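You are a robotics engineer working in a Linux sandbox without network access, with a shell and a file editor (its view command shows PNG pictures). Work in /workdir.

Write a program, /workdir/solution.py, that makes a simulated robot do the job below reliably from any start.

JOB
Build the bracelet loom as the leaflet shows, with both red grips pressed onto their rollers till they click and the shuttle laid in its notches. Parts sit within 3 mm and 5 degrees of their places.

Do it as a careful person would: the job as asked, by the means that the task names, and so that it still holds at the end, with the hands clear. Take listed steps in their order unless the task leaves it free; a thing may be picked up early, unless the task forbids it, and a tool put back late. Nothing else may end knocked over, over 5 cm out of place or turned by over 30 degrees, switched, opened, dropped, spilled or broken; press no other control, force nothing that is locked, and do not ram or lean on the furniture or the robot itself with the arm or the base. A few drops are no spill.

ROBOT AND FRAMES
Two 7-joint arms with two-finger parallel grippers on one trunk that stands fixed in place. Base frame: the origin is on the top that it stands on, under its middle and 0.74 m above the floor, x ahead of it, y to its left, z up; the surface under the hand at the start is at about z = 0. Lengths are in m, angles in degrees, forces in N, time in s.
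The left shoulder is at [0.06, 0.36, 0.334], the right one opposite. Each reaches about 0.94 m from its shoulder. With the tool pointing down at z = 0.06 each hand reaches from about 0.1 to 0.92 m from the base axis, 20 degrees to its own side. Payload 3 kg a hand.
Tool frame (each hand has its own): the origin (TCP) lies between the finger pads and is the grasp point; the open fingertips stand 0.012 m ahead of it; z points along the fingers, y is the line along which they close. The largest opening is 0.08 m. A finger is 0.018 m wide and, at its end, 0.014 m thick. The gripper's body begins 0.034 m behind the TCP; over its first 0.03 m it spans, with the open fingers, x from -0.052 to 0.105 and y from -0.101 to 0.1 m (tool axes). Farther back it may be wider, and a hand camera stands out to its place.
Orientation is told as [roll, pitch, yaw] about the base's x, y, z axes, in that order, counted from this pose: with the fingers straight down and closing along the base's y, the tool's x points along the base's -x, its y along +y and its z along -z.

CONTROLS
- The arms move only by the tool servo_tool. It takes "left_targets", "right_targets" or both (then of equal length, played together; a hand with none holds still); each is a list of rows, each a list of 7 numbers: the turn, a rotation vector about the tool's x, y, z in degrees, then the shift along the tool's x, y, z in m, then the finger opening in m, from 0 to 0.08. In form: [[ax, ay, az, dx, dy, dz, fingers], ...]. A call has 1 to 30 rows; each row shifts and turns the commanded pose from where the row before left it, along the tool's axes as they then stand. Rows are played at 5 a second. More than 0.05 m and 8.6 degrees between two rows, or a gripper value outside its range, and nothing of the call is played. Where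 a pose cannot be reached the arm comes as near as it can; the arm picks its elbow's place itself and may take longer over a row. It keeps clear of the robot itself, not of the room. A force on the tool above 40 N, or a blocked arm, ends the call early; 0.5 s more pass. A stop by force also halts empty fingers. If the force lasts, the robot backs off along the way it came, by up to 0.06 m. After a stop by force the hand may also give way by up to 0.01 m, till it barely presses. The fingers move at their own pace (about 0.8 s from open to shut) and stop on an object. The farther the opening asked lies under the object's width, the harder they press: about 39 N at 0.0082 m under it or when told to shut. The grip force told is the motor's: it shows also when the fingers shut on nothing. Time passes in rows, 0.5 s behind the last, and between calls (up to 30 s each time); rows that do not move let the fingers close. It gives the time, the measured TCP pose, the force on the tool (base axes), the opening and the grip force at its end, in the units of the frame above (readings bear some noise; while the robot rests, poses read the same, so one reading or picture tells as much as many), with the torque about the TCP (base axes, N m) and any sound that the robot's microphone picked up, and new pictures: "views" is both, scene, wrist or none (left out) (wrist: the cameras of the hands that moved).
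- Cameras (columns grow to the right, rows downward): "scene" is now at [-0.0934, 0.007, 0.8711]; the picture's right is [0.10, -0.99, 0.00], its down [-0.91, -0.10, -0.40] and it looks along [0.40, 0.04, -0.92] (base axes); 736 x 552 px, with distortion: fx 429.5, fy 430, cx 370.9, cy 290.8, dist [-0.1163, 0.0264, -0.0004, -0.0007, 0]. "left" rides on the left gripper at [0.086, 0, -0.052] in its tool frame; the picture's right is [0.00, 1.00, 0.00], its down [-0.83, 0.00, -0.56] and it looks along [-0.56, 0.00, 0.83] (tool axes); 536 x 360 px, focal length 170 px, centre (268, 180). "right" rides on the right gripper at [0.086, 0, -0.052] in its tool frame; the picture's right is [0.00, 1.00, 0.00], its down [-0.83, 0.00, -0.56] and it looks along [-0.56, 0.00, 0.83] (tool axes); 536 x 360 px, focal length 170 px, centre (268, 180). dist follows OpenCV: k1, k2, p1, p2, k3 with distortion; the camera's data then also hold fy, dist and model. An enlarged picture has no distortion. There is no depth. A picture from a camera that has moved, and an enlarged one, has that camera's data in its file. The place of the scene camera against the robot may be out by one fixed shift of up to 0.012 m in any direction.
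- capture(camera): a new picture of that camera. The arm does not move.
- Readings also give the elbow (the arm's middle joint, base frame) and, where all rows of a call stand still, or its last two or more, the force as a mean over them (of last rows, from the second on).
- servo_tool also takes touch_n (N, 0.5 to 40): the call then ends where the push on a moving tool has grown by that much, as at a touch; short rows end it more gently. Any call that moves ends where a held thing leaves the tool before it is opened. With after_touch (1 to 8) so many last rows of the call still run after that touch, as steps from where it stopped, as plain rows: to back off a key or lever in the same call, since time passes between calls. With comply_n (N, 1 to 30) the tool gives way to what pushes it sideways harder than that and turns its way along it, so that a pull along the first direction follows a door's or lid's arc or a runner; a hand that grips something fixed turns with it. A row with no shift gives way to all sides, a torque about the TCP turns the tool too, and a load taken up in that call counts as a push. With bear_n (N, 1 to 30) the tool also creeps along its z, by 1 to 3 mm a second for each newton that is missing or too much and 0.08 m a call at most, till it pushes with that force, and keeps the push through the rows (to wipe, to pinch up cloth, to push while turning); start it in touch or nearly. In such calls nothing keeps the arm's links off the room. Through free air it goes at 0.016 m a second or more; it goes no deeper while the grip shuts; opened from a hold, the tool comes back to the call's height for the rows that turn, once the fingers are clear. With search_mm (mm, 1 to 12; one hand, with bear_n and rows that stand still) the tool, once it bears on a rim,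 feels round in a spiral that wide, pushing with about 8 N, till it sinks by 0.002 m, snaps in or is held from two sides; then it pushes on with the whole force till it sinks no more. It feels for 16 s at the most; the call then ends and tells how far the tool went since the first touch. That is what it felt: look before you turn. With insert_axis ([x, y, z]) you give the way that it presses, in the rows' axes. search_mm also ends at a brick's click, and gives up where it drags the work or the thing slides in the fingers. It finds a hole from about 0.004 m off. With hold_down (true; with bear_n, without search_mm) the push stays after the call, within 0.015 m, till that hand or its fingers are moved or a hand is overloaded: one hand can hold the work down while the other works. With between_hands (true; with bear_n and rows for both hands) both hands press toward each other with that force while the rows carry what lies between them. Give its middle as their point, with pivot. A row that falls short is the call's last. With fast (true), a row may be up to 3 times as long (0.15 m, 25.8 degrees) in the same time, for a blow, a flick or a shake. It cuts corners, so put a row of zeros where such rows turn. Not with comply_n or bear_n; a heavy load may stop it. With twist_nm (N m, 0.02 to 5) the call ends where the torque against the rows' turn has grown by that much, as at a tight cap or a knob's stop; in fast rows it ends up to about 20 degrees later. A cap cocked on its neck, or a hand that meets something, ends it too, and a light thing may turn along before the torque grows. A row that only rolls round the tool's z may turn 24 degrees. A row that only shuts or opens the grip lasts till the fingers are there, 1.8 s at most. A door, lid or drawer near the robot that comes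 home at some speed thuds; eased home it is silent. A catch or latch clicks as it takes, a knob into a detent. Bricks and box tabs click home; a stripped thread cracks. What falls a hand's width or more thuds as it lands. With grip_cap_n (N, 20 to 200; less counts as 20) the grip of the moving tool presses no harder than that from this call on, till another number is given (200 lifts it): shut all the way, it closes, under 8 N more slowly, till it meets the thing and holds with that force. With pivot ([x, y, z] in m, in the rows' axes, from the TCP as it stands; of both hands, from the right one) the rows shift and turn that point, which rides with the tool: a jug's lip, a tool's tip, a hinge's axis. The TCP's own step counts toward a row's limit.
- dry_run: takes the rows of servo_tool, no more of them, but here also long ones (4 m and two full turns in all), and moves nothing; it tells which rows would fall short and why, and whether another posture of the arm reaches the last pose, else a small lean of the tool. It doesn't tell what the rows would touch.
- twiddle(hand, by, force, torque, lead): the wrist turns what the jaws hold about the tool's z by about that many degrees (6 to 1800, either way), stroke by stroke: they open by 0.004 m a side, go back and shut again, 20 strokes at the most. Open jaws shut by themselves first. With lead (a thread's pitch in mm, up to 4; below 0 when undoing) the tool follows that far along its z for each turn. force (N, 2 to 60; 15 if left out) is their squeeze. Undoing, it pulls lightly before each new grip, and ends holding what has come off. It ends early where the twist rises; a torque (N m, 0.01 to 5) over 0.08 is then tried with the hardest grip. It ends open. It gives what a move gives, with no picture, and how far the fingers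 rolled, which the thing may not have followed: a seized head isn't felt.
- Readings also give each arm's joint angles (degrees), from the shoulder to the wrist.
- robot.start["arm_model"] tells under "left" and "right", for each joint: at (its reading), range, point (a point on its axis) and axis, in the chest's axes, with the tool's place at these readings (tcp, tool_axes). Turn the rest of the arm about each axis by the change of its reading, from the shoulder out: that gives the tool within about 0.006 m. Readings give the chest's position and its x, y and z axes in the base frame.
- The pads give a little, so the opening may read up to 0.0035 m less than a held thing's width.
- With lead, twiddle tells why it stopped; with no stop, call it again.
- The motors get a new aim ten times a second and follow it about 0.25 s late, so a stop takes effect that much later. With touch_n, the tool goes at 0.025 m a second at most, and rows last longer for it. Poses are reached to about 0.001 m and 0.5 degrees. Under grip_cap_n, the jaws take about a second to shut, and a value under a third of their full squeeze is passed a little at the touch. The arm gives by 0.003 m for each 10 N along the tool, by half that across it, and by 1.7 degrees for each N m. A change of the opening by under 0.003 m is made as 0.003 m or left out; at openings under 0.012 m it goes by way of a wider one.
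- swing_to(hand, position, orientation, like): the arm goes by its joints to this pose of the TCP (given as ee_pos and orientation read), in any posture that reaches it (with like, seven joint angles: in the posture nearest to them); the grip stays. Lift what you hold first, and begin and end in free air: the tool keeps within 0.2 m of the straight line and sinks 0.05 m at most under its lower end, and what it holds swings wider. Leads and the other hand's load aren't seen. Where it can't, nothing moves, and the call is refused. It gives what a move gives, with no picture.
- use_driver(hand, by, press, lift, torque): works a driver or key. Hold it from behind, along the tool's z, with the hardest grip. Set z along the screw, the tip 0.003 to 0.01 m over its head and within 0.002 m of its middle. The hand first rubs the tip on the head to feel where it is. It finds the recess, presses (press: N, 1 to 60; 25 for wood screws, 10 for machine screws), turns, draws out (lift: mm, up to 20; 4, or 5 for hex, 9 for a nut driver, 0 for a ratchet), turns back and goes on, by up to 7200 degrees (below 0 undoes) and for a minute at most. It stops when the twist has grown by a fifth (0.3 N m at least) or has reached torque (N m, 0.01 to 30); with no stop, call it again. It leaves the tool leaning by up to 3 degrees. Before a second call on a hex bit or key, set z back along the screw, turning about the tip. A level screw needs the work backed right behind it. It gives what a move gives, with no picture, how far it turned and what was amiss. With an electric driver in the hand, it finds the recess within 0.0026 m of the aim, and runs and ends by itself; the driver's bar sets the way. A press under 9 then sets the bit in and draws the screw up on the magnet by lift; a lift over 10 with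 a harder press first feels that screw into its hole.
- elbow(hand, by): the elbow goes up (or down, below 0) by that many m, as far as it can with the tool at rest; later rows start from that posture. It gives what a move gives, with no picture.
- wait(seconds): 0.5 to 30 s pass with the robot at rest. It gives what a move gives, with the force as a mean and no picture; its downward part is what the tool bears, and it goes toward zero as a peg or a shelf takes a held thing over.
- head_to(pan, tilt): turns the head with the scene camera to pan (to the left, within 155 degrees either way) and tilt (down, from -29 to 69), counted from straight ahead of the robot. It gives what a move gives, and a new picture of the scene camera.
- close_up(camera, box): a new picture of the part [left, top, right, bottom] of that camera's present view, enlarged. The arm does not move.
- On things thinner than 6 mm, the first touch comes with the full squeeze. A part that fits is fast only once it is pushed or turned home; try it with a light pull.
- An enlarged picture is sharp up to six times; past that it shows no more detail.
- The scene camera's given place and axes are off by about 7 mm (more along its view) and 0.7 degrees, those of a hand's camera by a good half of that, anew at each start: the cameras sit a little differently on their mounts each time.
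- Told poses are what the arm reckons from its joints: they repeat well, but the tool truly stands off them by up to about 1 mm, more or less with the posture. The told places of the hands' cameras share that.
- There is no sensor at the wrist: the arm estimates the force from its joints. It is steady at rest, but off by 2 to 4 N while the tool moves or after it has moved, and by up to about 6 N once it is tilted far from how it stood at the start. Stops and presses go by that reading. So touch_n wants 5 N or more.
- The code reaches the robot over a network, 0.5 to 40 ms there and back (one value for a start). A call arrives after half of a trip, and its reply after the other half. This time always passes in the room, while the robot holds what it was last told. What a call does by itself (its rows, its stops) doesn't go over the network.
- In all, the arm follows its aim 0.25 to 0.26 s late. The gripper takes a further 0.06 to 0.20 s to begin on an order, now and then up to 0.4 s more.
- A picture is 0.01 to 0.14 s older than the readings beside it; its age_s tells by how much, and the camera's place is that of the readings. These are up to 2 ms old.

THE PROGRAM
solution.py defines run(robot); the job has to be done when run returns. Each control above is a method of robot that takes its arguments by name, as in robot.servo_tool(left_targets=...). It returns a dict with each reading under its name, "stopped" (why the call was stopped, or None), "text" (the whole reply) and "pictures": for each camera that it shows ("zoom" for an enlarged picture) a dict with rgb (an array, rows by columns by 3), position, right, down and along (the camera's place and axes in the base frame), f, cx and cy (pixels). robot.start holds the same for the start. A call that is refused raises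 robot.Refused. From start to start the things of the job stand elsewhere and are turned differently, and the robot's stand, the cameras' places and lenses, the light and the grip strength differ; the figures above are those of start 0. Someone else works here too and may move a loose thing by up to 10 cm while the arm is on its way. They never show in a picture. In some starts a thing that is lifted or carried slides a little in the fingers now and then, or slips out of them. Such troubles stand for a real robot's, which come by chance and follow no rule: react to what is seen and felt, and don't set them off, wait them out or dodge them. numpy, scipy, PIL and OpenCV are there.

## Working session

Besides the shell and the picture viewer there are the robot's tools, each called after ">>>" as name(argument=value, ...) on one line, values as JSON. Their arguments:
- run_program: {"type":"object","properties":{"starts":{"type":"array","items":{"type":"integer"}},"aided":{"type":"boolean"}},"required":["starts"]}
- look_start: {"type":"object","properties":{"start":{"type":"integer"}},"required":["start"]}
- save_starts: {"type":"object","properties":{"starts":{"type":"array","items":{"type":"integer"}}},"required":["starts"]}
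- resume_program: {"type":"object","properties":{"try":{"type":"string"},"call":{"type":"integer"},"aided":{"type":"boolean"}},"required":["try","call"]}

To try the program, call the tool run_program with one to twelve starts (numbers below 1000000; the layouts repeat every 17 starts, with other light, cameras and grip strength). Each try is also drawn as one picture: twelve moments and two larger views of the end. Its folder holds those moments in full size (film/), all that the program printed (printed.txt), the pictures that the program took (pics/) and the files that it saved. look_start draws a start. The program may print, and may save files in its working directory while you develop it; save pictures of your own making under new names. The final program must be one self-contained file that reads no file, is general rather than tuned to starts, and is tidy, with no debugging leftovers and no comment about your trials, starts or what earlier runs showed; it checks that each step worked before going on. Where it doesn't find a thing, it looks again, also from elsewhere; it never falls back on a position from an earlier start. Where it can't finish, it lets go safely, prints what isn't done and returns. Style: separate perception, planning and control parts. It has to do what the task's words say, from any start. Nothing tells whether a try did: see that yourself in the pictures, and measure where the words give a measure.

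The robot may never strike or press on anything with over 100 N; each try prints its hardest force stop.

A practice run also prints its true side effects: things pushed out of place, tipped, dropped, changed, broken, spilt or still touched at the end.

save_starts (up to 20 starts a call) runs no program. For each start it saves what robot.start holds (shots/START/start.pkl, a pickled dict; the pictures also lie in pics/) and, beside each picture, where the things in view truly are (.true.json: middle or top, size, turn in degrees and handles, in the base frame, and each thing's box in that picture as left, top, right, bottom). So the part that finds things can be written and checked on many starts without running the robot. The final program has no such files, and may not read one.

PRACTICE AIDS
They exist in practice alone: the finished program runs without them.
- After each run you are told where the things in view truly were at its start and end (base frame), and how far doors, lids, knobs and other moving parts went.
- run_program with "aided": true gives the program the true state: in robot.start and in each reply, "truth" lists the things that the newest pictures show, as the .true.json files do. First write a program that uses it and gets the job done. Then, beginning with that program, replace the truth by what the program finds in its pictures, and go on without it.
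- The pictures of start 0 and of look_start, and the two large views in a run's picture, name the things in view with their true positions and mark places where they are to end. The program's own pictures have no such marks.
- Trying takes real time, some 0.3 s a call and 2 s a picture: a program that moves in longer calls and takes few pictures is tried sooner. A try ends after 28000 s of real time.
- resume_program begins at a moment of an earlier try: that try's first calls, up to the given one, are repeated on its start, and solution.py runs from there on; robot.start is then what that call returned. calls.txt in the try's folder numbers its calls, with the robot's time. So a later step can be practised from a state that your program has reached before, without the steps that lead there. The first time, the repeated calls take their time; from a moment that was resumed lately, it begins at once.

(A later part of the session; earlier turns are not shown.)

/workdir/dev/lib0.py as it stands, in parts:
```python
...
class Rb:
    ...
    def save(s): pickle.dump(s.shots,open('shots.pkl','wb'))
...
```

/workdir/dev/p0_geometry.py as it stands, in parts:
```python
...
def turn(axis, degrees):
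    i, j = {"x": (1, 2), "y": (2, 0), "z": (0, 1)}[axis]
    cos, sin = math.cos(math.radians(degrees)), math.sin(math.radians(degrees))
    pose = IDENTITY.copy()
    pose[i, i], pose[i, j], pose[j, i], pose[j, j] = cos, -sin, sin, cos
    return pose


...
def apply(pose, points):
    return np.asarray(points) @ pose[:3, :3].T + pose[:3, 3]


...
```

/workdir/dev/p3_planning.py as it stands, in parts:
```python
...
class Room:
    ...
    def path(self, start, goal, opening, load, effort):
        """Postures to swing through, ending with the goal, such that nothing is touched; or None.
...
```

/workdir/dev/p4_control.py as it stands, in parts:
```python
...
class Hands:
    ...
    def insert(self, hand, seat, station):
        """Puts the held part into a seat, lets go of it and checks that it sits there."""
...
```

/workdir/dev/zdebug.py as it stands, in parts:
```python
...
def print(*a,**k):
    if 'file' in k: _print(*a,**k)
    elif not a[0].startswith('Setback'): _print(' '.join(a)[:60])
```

```bash
cd /workdir; ls runs/050_start153 runs/050_start153/film; cat > dev/t_end.py <<'EOF'
import numpy as np, sys
sys.path.insert(0,'/workdir'); import solution as S
# base(x,y,yaw); then side,roller,comb,side,roller,comb,heddle,shuttle,grip,grip (x,y,z,yaw) in mm
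D={
153:"262 48 11 177;264 92 44 177;367 48 57 177;327 44 74 -93;259 2 44 177;157 60 57 177;197 51 74 -93;280 47 66 -93;237 49 74 -93;370 104 57 -3;160 116 57 177",
154:"346 -77 11 -94;301 -74 44 -94;332 -181 57 -94;341 -142 74 -4;391 -80 44 -94;346 28 57 -94;350 -12 74 -4;347 -59 66 176;344 -102 74 -4;289 32 57 -94;275 -177 57 -94",
155:"310 144 11 173;304 99 44 -7;413 124 57 -7;374 136 74 -97;316 189 44 -7;205 150 57 -7;245 152 74 -97;292 146 66 -97;335 141 74 83;198 94 57 173;406 68 57 173",
156:"233 58 11 76;276 47 44 76;214 -45 57 76;217 -4 74 166;190 70 44 76;265 158 57 76;249 121 74 -14;229 41 66 -14;240 82 74 166;268 -59 57 76;320 144 57 76",
157:"244 -117 11 -151;223 -77 44 -151;333 -60 57 -151;187 -148 74 119;266 -156 44 -151;149 -160 57 -152;302 -85 74 -61;260 -108 66 -61;223 -129 74 119;122 -111 57 28;306 -10 57 -151",
158:"369 35 11 -78;325 27 44 -78;340 137 57 -78;382 -28 74 -168;413 45 44 -78;383 -68 57 -78;356 100 74 12;365 53 66 12;374 12 74 -168;285 126 57 102;328 -80 57 -78",
159:"305 10 11 -12;296 -34 44 168;204 39 57 169;242 23 74 -101;314 54 44 168;409 -4 57 169;369 -3 74 -102;323 7 66 -101;280 16 74 79;420 51 57 -11;215 94 57 -11",
160:"289 84 11 -82;334 91 44 98;310 -18 57 98;280 149 74 -172;245 79 44 98;282 190 57 98;298 20 74 -172;293 67 66 -172;286 109 74 8;338 197 57 -82;366 -11 57 -82",
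161:"255 -31 11 -62;215 -52 44 118;311 -120 57 118;286 -89 74 -152;295 -10 44 118;212 65 57 118;225 26 74 -152;264 -47 66 -152;242 -9 74 28;262 91 57 118;361 -94 57 -62",
162:"244 -36 11 54;209 -10 44 54;188 -124 57 54;284 16 74 144;281 -63 44 54;312 45 57 53;206 -89 74 -36;234 -51 66 -36;259 -16 74 -36;357 11 57 -127;233 -158 57 53",
}
exec(open('/workdir/dev/t_end_more.py').read()) if __import__('os').path.exists('/workdir/dev/t_end_more.py') else None
names="side roller comb side roller comb heddle shuttle grip grip".split()
for s,t in D.items():
    A=np.array([[float(v) for v in r.split()] for r in t.split(';')]); P=A[1:,:2]-A[0,:2]
    best=None
    for yaw in A[1,3]+np.linspace(-.5,.5,21):
        L=P@S.turn('z',yaw)[:2,:2]
        e=[min((l-1000*S.apply(q.pose,q.kind.shape.middle)[:2] for q in S.SEATS if q.kind.name==n),key=np.linalg.norm) for l,n in zip(L,names)]
        c=np.sum(np.square(e))
        if best is None or c<best[0]: best=c,np.array(e)
    d=np.linalg.norm(best[1],axis=1); ang=abs((A[1:,3]-A[1,3]+45)%90-45).max()
    rev=[abs((A[i,3]-A[1,3]+180)%360-180)>5 for i in (2,4,5)]
    print(s,'worst',names[d.argmax()],best[1][d.argmax()].round(1),'mm; angle',ang,'; reversed',any(rev),'; heights ok',list(A[1:,2])==[44,57,74,44,57,74,66,74,57,57],'; grip-roller',[round(min(np.linalg.norm(A[g,:2]-A[r,:2]) for r in (2,5)),1) for g in (9,10)])
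EOF
python dev/t_end.py; for s in runs/050_*; do echo $s $(grep -c -i "snap\|click" $s/calls.txt); done; head -3 runs/050_start153/calls.txt; python - <<'EOF'
from PIL import Image
print(Image.open('/workdir/runs/050_start160/film.png').size)
EOF
```

```text
runs/050_start153:
calls.txt
film
film.png
pics
printed.txt
solution.py

runs/050_start153/film:
00_0s.png
01_45s.png
02_78s.png
03_146s.png
04_230s.png
05_334s.png
06_438s.png
07_577s.png
08_691s.png
09_792s.png
10_888s.png
11_989s.png
153 worst grip [0.2 2.1] mm; angle 0.0 ; reversed False ; heights ok True ; grip-roller [np.float64(56.1), np.float64(56.1)]
154 worst roller [-0.3  0.6] mm; angle 0.0 ; reversed False ; heights ok True ; grip-roller [np.float64(57.1), np.float64(57.1)]
155 worst grip [-0.3  0.5] mm; angle 0.0 ; reversed False ; heights ok True ; grip-roller [np.float64(56.4), np.float64(56.4)]
156 worst grip [0.3 1.2] mm; angle 0.0 ; reversed False ; heights ok True ; grip-roller [np.float64(55.8), np.float64(56.8)]
157 worst comb [-1.2 -0.4] mm; angle 1.0 ; reversed False ; heights ok True ; grip-roller [np.float64(55.9), np.float64(56.8)]
158 worst shuttle [-1.5  0.3] mm; angle 0.0 ; reversed False ; heights ok True ; grip-roller [np.float64(56.1), np.float64(56.3)]
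159 worst shuttle [ 0.7 -0.8] mm; angle 1.0 ; reversed False ; heights ok True ; grip-roller [np.float64(56.1), np.float64(56.1)]
160 worst heddle [ 0.6 -1.7] mm; angle 0.0 ; reversed False ; heights ok True ; grip-roller [np.float64(56.4), np.float64(56.4)]
161 worst shuttle [0.5 1.1] mm; angle 0.0 ; reversed False ; heights ok True ; grip-roller [np.float64(56.4), np.float64(56.4)]
162 worst comb [ 0.6 -1.5] mm; angle 1.0 ; reversed False ; heights ok True ; grip-roller [np.float64(56.4), np.float64(56.4)]
runs/050_start153 0
runs/050_start154 0
runs/050_start155 0
runs/050_start156 0
runs/050_start157 0
runs/050_start158 0
runs/050_start159 0
runs/050_start160 0
runs/050_start161 0
runs/050_start162 0
1 1.2 s servo_tool
2 2.3 s servo_tool
3 4.4 s swing_to
(1280, 1000)
```

View /workdir/runs/050_start160/film.png

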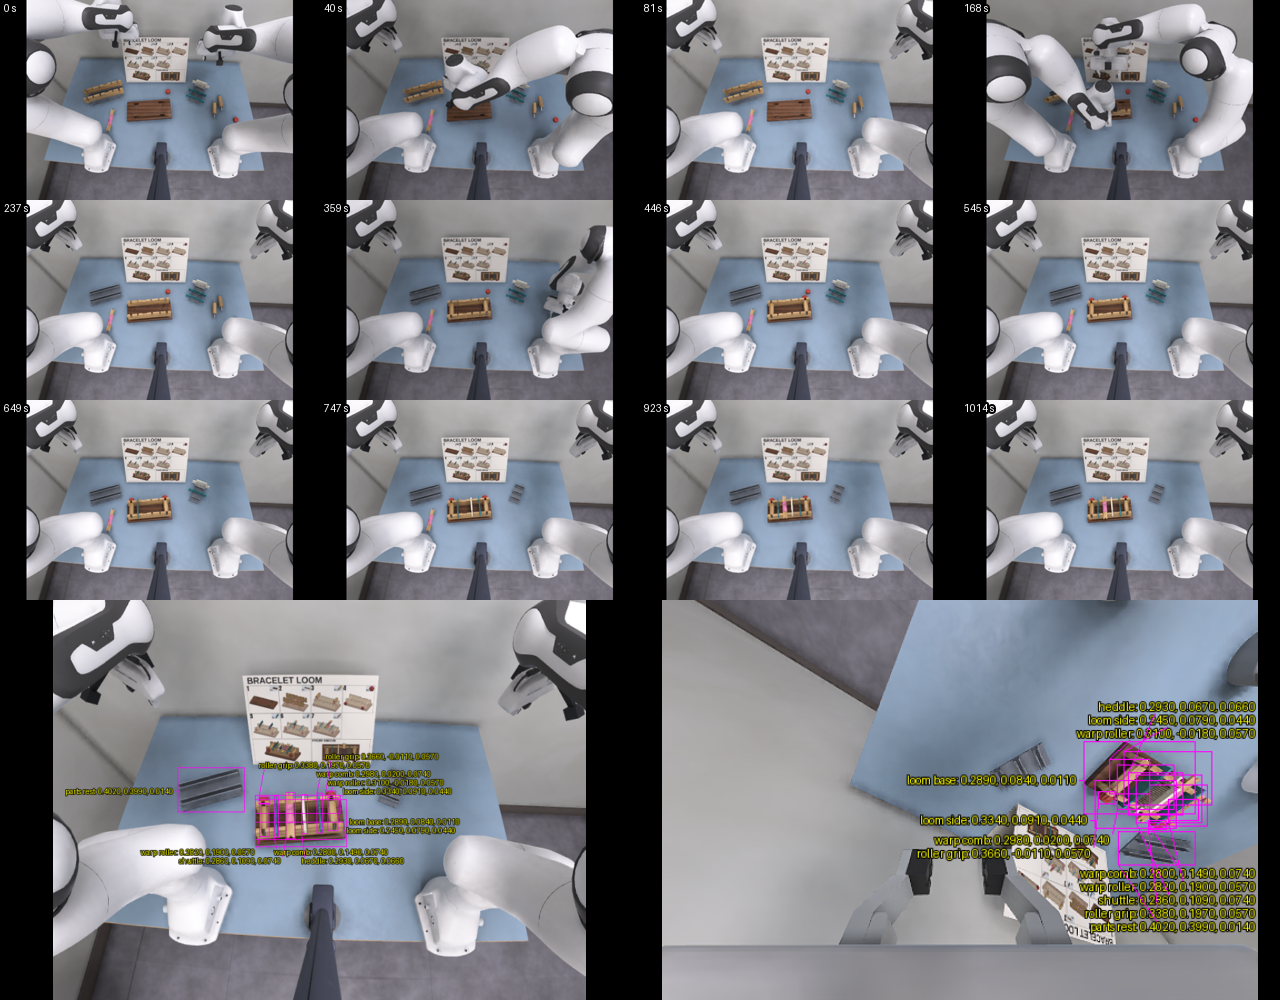

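>>> run_program(starts=[163,164,165,166,167,168,169])

```text
start 163: the program ran to its end; ended at 830 s after 594 calls; force stops 0; side effects: none; picture: runs/051_start163/film.png
truly, at the start (base frame, m): loom base middle [0.222, -0.03, 0.011], turned 19.0 degrees; loom side middle [0.352, 0.233, 0.04], turned -98.0 degrees; warp roller middle [0.239, -0.307, 0.013], turned -96.0 degrees; warp comb middle [0.424, -0.225, 0.022], turned -116.0 degrees; loom side middle [0.416, 0.225, 0.04], turned -98.0 degrees; warp roller middle [0.272, -0.406, 0.013], turned -112.0 degrees; warp comb middle [0.469, -0.247, 0.022], turned -116.0 degrees; heddle middle [0.518, -0.271, 0.042], turned -116.0 degrees; shuttle middle [0.251, 0.308, 0.009], turned -102.0 degrees; roller grip middle [0.436, -0.087, 0.011], turned 58.0 degrees; roller grip middle [0.36, -0.553, 0.011], turned -114.0 degrees; leaflet middle [0.613, 0.066, 0.133], turned -92.0 degrees; parts rest middle [0.384, 0.229, 0.014], turned -98.0 degrees; parts rest middle [0.471, -0.248, 0.009], turned -116.0 degrees
truly, at the end (base frame, m): loom base middle [0.255, -0.04, 0.011], turned 44.0 degrees; loom side middle [0.224, -0.007, 0.044], turned 44.0 degrees; warp roller middle [0.184, -0.118, 0.057], turned 44.0 degrees; warp comb middle [0.208, -0.085, 0.074], turned 133.0 degrees; loom side middle [0.286, -0.073, 0.044], turned 44.0 degrees; warp roller middle [0.336, 0.027, 0.057], turned 44.0 degrees; warp comb middle [0.302, 0.005, 0.074], turned -46.0 degrees; heddle middle [0.242, -0.052, 0.066], turned -46.0 degrees; shuttle middle [0.272, -0.022, 0.074], turned 134.0 degrees; roller grip middle [0.375, -0.014, 0.057], turned 44.0 degrees; roller grip middle [0.223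, -0.159, 0.057], turned 44.0 degrees
Setback: the right grip does not go in
The loom is built.

start 164: the program ran to its end; ended at 815 s after 574 calls; force stops 0; side effects: none; picture: runs/051_start164/film.png
truly, at the start (base frame, m): loom base middle [0.325, 0.01, 0.011], turned 144.0 degrees; loom side middle [0.367, 0.366, 0.04], turned -102.0 degrees; warp roller middle [0.372, -0.325, 0.013], turned -99.0 degrees; warp comb middle [0.33, -0.218, 0.022], turned -91.0 degrees; loom side middle [0.431, 0.353, 0.04], turned -102.0 degrees; warp roller middle [0.32, -0.431, 0.013], turned -124.0 degrees; warp comb middle [0.38, -0.219, 0.022], turned -91.0 degrees; heddle middle [0.435, -0.22, 0.042], turned -91.0 degrees; shuttle middle [0.315, 0.183, 0.009], turned -4.0 degrees; roller grip middle [0.227, -0.326, 0.011], turned -165.0 degrees; roller grip middle [0.24, -0.199, 0.011], turned -48.0 degrees; leaflet middle [0.609, -0.055, 0.133], turned -91.0 degrees; parts rest middle [0.383, -0.219, 0.009], turned -91.0 degrees; parts rest middle [0.399, 0.36, 0.014], turned -102.0 degrees
truly, at the end (base frame, m): loom base middle [0.323, 0.01, 0.011], turned 144.0 degrees; loom side middle [0.297, -0.026, 0.044], turned -36.0 degrees; warp roller middle [0.404, -0.056, 0.057], turned -36.0 degrees; warp comb middle [0.27, 0.049, 0.074], turned -126.0 degrees; loom side middle [0.35, 0.047, 0.044], turned -36.0 degrees; warp roller middle [0.235, 0.067, 0.057], turned -36.0 degrees; warp comb middle [0.376, -0.027, 0.074], turned -126.0 degrees; heddle middle [0.309, 0.021, 0.066], turned 54.0 degrees; shuttle middle [0.344, -0.004, 0.074], turned 54.0 degrees; roller grip middle [0.371, -0.102, 0.057], turned -36.0 degrees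; roller grip middle [0.202, 0.021, 0.057], turned 144.0 degrees; parts rest middle [0.398, 0.36, 0.014], turned -102.0 degrees
The loom is built.

start 165: the program ran to its end; ended at 1012 s after 687 calls; force stops 0; side effects: none; picture: runs/051_start165/film.png
truly, at the start (base frame, m): loom base middle [0.201, -0.113, 0.011], turned -179.0 degrees; loom side middle [0.378, 0.152, 0.04], turned -87.0 degrees; warp roller middle [0.446, -0.524, 0.013], turned -76.0 degrees; warp comb middle [0.248, -0.436, 0.022], turned -71.0 degrees; loom side middle [0.442, 0.156, 0.04], turned -87.0 degrees; warp roller middle [0.293, -0.61, 0.013], turned -97.0 degrees; warp comb middle [0.296, -0.42, 0.022], turned -71.0 degrees; heddle middle [0.348, -0.402, 0.042], turned -71.0 degrees; shuttle middle [0.25, 0.267, 0.009], turned -16.0 degrees; roller grip middle [0.206, -0.251, 0.011], turned 71.0 degrees; roller grip middle [0.406, -0.156, 0.011], turned -34.0 degrees; leaflet middle [0.617, -0.134, 0.133], turned -86.0 degrees; parts rest middle [0.298, -0.419, 0.009], turned -71.0 degrees; parts rest middle [0.41, 0.154, 0.014], turned -87.0 degrees
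truly, at the end (base frame, m): loom base middle [0.239, -0.118, 0.011], turned -159.0 degrees; loom side middle [0.255, -0.16, 0.044], turned -159.0 degrees; warp roller middle [0.139, -0.148, 0.057], turned -160.0 degrees; warp comb middle [0.301, -0.094, 0.074], turned 111.0 degrees; loom side middle [0.224, -0.075, 0.044], turned -159.0 degrees; warp roller middle [0.335, -0.074, 0.057], turned -160.0 degrees; warp comb middle [0.179, -0.141, 0.074], turned -69.0 degrees; heddle middle [0.256, -0.111, 0.066], turned -69.0 degrees; shuttle middle [0.216, -0.126, 0.074], turned 111.0 degrees; roller grip middle [0.315, -0.021, 0.057], turned 20.0 degrees; roller grip middle [0.119, -0.095, 0.057], turned 20.0 degrees; parts rest middle [0.298, -0.419, 0.009], turned -71.0 degrees
Setback: the left hand was stopped: out of reach
The loom is built.

start 166: the program ran to its end; ended at 785 s after 569 calls; force stops 0; side effects: none; picture: runs/051_start166/film.png
truly, at the start (base frame, m): loom base middle [0.367, -0.028, 0.011], turned -125.0 degrees; loom side middle [0.346, 0.294, 0.04], turned -66.0 degrees; warp roller middle [0.363, -0.382, 0.013], turned -86.0 degrees; warp comb middle [0.306, -0.279, 0.022], turned -91.0 degrees; loom side middle [0.405, 0.321, 0.04], turned -66.0 degrees; warp roller middle [0.327, -0.532, 0.013], turned -100.0 degrees; warp comb middle [0.356, -0.28, 0.022], turned -91.0 degrees; heddle middle [0.411, -0.281, 0.042], turned -91.0 degrees; shuttle middle [0.087, 0.109, 0.009], turned -110.0 degrees; roller grip middle [0.157, -0.167, 0.011], turned -28.0 degrees; leaflet middle [0.617, -0.006, 0.133], turned -91.0 degrees; parts rest middle [0.376, 0.308, 0.014], turned -66.0 degrees; parts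 rest middle [0.359, -0.28, 0.009], turned -91.0 degrees
truly, at the end (base frame, m): loom base middle [0.367, -0.028, 0.011], turned -125.0 degrees; loom side middle [0.404, -0.053, 0.044], turned -125.0 degrees; warp roller middle [0.421, 0.063, 0.057], turned -125.0 degrees; warp comb middle [0.405, 0.026, 0.074], turned -35.0 degrees; loom side middle [0.33, -0.001, 0.044], turned -125.0 degrees; warp roller middle [0.301, -0.109, 0.057], turned -125.0 degrees; warp comb middle [0.33, -0.08, 0.074], turned -35.0 degrees; heddle middle [0.377, -0.013, 0.066], turned -35.0 degrees; shuttle middle [0.353, -0.048, 0.074], turned 145.0 degrees; roller grip middle [0.255, -0.076, 0.057], turned -125.0 degrees; roller grip middle [0.375, 0.095, 0.057], turned -125.0 degrees; parts rest middle [0.376, 0.308, 0.014], turned -66.0 degrees; parts rest middle [0.359, -0.28, 0.009], turned -91.0 degrees
The loom is built.

start 167: the program ran to its end; ended at 948 s after 667 calls; force stops 0; side effects: none; picture: runs/051_start167/film.png
truly, at the start (base frame, m): loom base middle [0.293, 0.056, 0.011], turned -89.0 degrees; loom side middle [0.275, 0.373, 0.04], turned -62.0 degrees; warp roller middle [0.317, -0.324, 0.013], turned -76.0 degrees; warp comb middle [0.265, -0.19, 0.022], turned -95.0 degrees; loom side middle [0.332, 0.403, 0.04], turned -62.0 degrees; warp roller middle [0.425, -0.384, 0.013], turned -93.0 degrees; warp comb middle [0.315, -0.194, 0.022], turned -95.0 degrees; heddle middle [0.37, -0.199, 0.042], turned -95.0 degrees; shuttle middle [0.098, 0.115, 0.009], turned -54.0 degrees; roller grip middle [0.404, -0.093, 0.011], turned 97.0 degrees; roller grip middle [0.21, -0.282, 0.011], turned -46.0 degrees; leaflet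 middle [0.554, 0.065, 0.133], turned -94.0 degrees; parts rest middle [0.318, -0.194, 0.009], turned -95.0 degrees; parts rest middle [0.304, 0.388, 0.014], turned -62.0 degrees
truly, at the end (base frame, m): loom base middle [0.293, 0.056, 0.011], turned -89.0 degrees; loom side middle [0.248, 0.054, 0.044], turned 91.0 degrees; warp roller middle [0.302, -0.049, 0.057], turned 91.0 degrees; warp comb middle [0.295, -0.01, 0.074], turned 1.0 degrees; loom side middle [0.338, 0.057, 0.044], turned 91.0 degrees; warp roller middle [0.299, 0.16, 0.057], turned 91.0 degrees; warp comb middle [0.292, 0.12, 0.074], turned -179.0 degrees; heddle middle [0.293, 0.038, 0.066], turned -179.0 degrees; shuttle middle [0.292, 0.08, 0.074], turned 1.0 degrees; roller grip middle [0.359, -0.048, 0.057], turned -89.0 degrees; roller grip middle [0.356, 0.161, 0.057], turned 91.0 degrees; parts rest middle [0.303, 0.388, 0.014], turned -62.0 degrees
The loom is built.

start 168: the program ran to its end; ended at 758 s after 551 calls; force stops 0; side effects: none; picture: runs/051_start168/film.png
truly, at the start (base frame, m): loom base middle [0.288, -0.049, 0.011], turned -15.0 degrees; loom side middle [0.36, 0.303, 0.04], turned -80.0 degrees; warp roller middle [0.484, -0.389, 0.013], turned -68.0 degrees; warp comb middle [0.381, -0.264, 0.022], turned -90.0 degrees; loom side middle [0.424, 0.314, 0.04], turned -80.0 degrees; warp roller middle [0.299, -0.515, 0.013], turned -98.0 degrees; warp comb middle [0.431, -0.264, 0.022], turned -90.0 degrees; heddle middle [0.486, -0.264, 0.042], turned -90.0 degrees; shuttle middle [0.261, 0.224, 0.009], turned -108.0 degrees; roller grip middle [0.208, -0.275, 0.011], turned 77.0 degrees; roller grip middle [0.286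, -0.253, 0.011], turned -47.0 degrees; parts rest middle [0.434, -0.264, 0.009], turned -90.0 degrees; leaflet middle [0.622, -0.036, 0.133], turned -90.0 degrees; parts rest middle [0.392, 0.308, 0.014], turned -80.0 degrees
truly, at the end (base frame, m): loom base middle [0.288, -0.049, 0.011], turned -15.0 degrees; loom side middle [0.3, -0.006, 0.044], turned 165.0 degrees; warp roller middle [0.189, -0.014, 0.057], turned 165.0 degrees; warp comb middle [0.351, -0.066, 0.074], turned -105.0 degrees; loom side middle [0.277, -0.093, 0.044], turned 165.0 degrees; warp roller middle [0.392, -0.069, 0.057], turned 165.0 degrees; warp comb middle [0.226, -0.032, 0.074], turned -105.0 degrees; heddle middle [0.306, -0.054, 0.066], turned 75.0 degrees; shuttle middle [0.265, -0.043, 0.074], turned -104.0 degrees; roller grip middle [0.203, 0.04, 0.057], turned -15.0 degrees; roller grip middle [0.406, -0.015, 0.057], turned 165.0 degrees; parts rest middle [0.392, 0.308, 0.014], turned -80.0 degrees; parts rest middle [0.434, -0.264, 0.009], turned -90.0 degrees
The loom is built.

start 169: the program ran to its end; ended at 776 s after 553 calls; force stops 0; side effects: none; picture: runs/051_start169/film.png
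truly, at the start (base frame, m): loom base middle [0.374, 0.054, 0.011], turned -65.0 degrees; loom side middle [0.402, 0.383, 0.04], turned -67.0 degrees; warp roller middle [0.276, -0.326, 0.013], turned -87.0 degrees; warp comb middle [0.328, -0.181, 0.022], turned -95.0 degrees; loom side middle [0.462, 0.408, 0.04], turned -67.0 degrees; warp roller middle [0.265, -0.398, 0.013], turned -75.0 degrees; warp comb middle [0.378, -0.186, 0.022], turned -95.0 degrees; heddle middle [0.433, -0.19, 0.042], turned -95.0 degrees; shuttle middle [0.304, 0.406, 0.009], turned 94.0 degrees; roller grip middle [0.24, -0.222, 0.011], turned -26.0 degrees; roller grip middle [0.186, 0.059, 0.011], turned 147.0 degrees; leaflet middle [0.61, 0.019, 0.133], turned -91.0 degrees; parts rest middle [0.432, 0.396, 0.014], turned -67.0 degrees; parts rest middle [0.381, -0.186, 0.009], turned -95.0 degrees
truly, at the end (base frame, m): loom base middle [0.374, 0.054, 0.011], turned -65.0 degrees; loom side middle [0.333, 0.036, 0.044], turned -65.0 degrees; warp roller middle [0.41, -0.044, 0.057], turned -65.0 degrees; warp comb middle [0.347, 0.114, 0.074], turned -156.0 degrees; loom side middle [0.415, 0.073, 0.044], turned -65.0 degrees; warp roller middle [0.323, 0.147, 0.057], turned -65.0 degrees; warp comb middle [0.401, -0.005, 0.074], turned -155.0 degrees; heddle middle [0.367, 0.071, 0.066], turned -155.0 degrees; shuttle middle [0.384, 0.032, 0.074], turned 24.0 degrees; roller grip middle [0.272, 0.124, 0.057], turned -65.0 degrees; roller grip middle [0.359, -0.067, 0.057], turned -65.0 degrees; parts rest middle [0.432, 0.396, 0.014], turned -67.0 degrees
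The loom is built.
```

```bash
cd /workdir; cat > dev/t_end_more.py <<'EOF'
D={
163:"255 -40 11 44;224 -7 44 44;184 -118 57 44;208 -85 74 133;286 -73 44 44;336 27 57 44;302 5 74 -46;242 -52 66 -46;272 -22 74 134;375 -14 57 44;223 -159 57 44",
164:"323 10 11 144;297 -26 44 -36;404 -56 57 -36;270 49 74 -126;350 47 44 -36;235 67 57 -36;376 -27 74 -126;309 21 66 54;344 -4 74 54;371 -102 57 -36;202 21 57 144",
165:"239 -118 11 -159;255 -160 44 -159;139 -148 57 -160;301 -94 74 111;224 -75 44 -159;335 -74 57 -160;179 -141 74 -69;256 -111 66 -69;216 -126 74 111;315 -21 57 20;119 -95 57 20",
166:"367 -28 11 -125;404 -53 44 -125;421 63 57 -125;405 26 74 -35;330 -1 44 -125;301 -109 57 -125;330 -80 74 -35;377 -13 66 -35;353 -48 74 145;255 -76 57 -125;375 95 57 -125",
167:"293 56 11 -89;248 54 44 91;302 -49 57 91;295 -10 74 1;338 57 44 91;299 160 57 91;292 120 74 -179;293 38 66 -179;292 80 74 1;359 -48 57 -89;356 161 57 91",
168:"288 -49 11 -15;300 -6 44 165;189 -14 57 165;351 -66 74 -105;277 -93 44 165;392 -69 57 165;226 -32 74 -105;306 -54 66 75;265 -43 74 -104;203 40 57 -15;406 -15 57 165",
169:"374 54 11 -65;333 36 44 -65;410 -44 57 -65;347 114 74 -156;415 73 44 -65;323 147 57 -65;401 -5 74 -155;367 71 66 -155;384 32 74 24;272 124 57 -65;359 -67 57 -65",
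}
EOF
python dev/t_end.py | sed 's/np.float64//g'; cmp solution.py runs/051_start169/solution.py && cmp solution.py runs/050_start153/solution.py && echo same file; cat runs/05[01]_*/printed.txt | sed 's/.*the held thing left the tool.*/DROP/; s/the [a-z]* has slid.*/SLID/' | sort | uniq -c; grep -l "held thing left" runs/05[01]_*/printed.txt | wc -l
python - <<'EOF'
from PIL import Image, ImageDraw
import glob
ds=sorted(glob.glob('/workdir/runs/05[01]_*'))
W,H=340,250; im=Image.new('RGB',(W*5,H*4))
for k,d in enumerate(ds):
    a=Image.open(sorted(glob.glob(d+'/film/*.png'))[-1]).convert('RGB'); w,h=a.size
    a=a.crop((int(w*.25),int(h*.33),int(w*.75),int(h*.82))).resize((W,H),Image.LANCZOS); ImageDraw.Draw(a).text((4,4),d[-3:],fill='yellow')
    im.paste(a,(k%5*W,k//5*H))
im.save('/tmp/ends.png')
EOF
```

```text
163 worst shuttle [-0.3  1.3] mm; angle 1.0 ; reversed False ; heights ok True ; grip-roller [(56.6), (56.6)]
164 worst roller [0.3 2. ] mm; angle 0.0 ; reversed False ; heights ok True ; grip-roller [(56.6), (56.6)]
165 worst comb [-1.5 -0.7] mm; angle 1.0 ; reversed False ; heights ok True ; grip-roller [(56.6), (56.6)]
166 worst grip [-1.3  0.1] mm; angle 0.0 ; reversed False ; heights ok True ; grip-roller [(56.6), (56.0)]
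167 worst comb [-1. -1.] mm; angle 0.0 ; reversed False ; heights ok True ; grip-roller [(57.0), (57.0)]
168 worst shuttle [-1.2  0.2] mm; angle 1.0 ; reversed False ; heights ok True ; grip-roller [(55.8), (55.8)]
169 worst grip [-1.1  0.2] mm; angle 1.0 ; reversed False ; heights ok True ; grip-roller [(55.9), (55.9)]
same file
      6 DROP
      5 Setback: SLID
      3 Setback: the grip is not where it was
      1 Setback: the left hand was stopped: out of reach
      1 Setback: the right grip does not go in
      1 Setback: the shuttle does not go in
      1 Setback: the shuttle is not in its seat
     17 The loom is built.
5
```

View /tmp/ends.png

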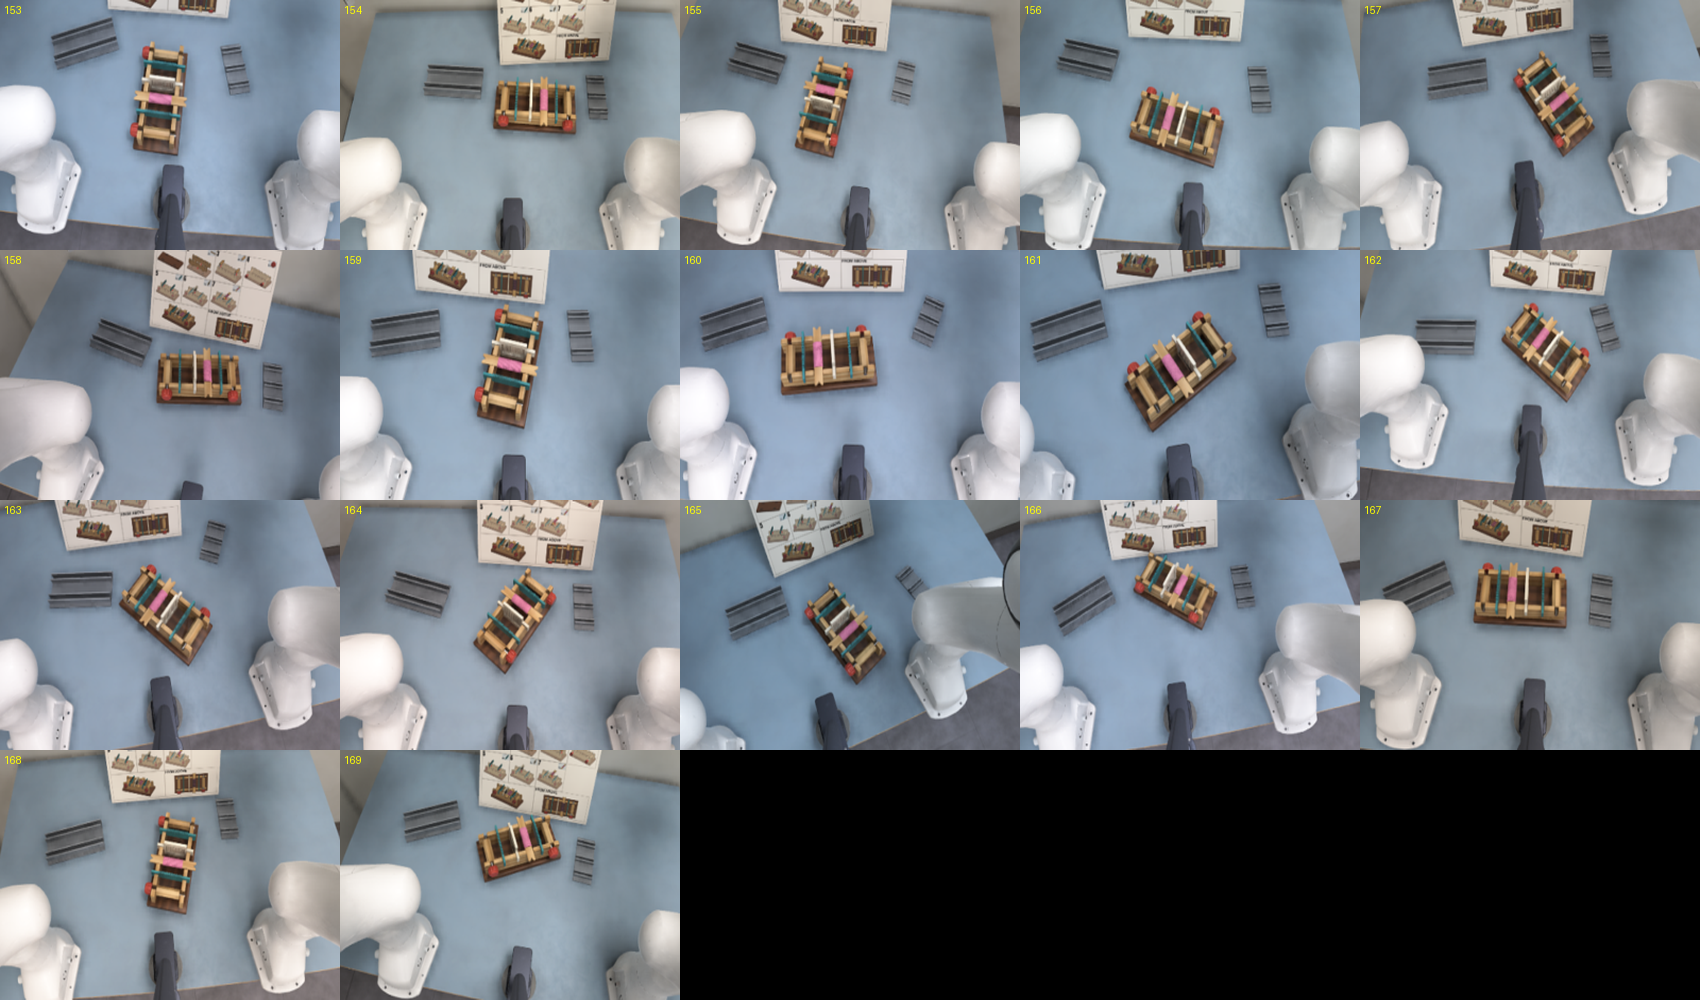

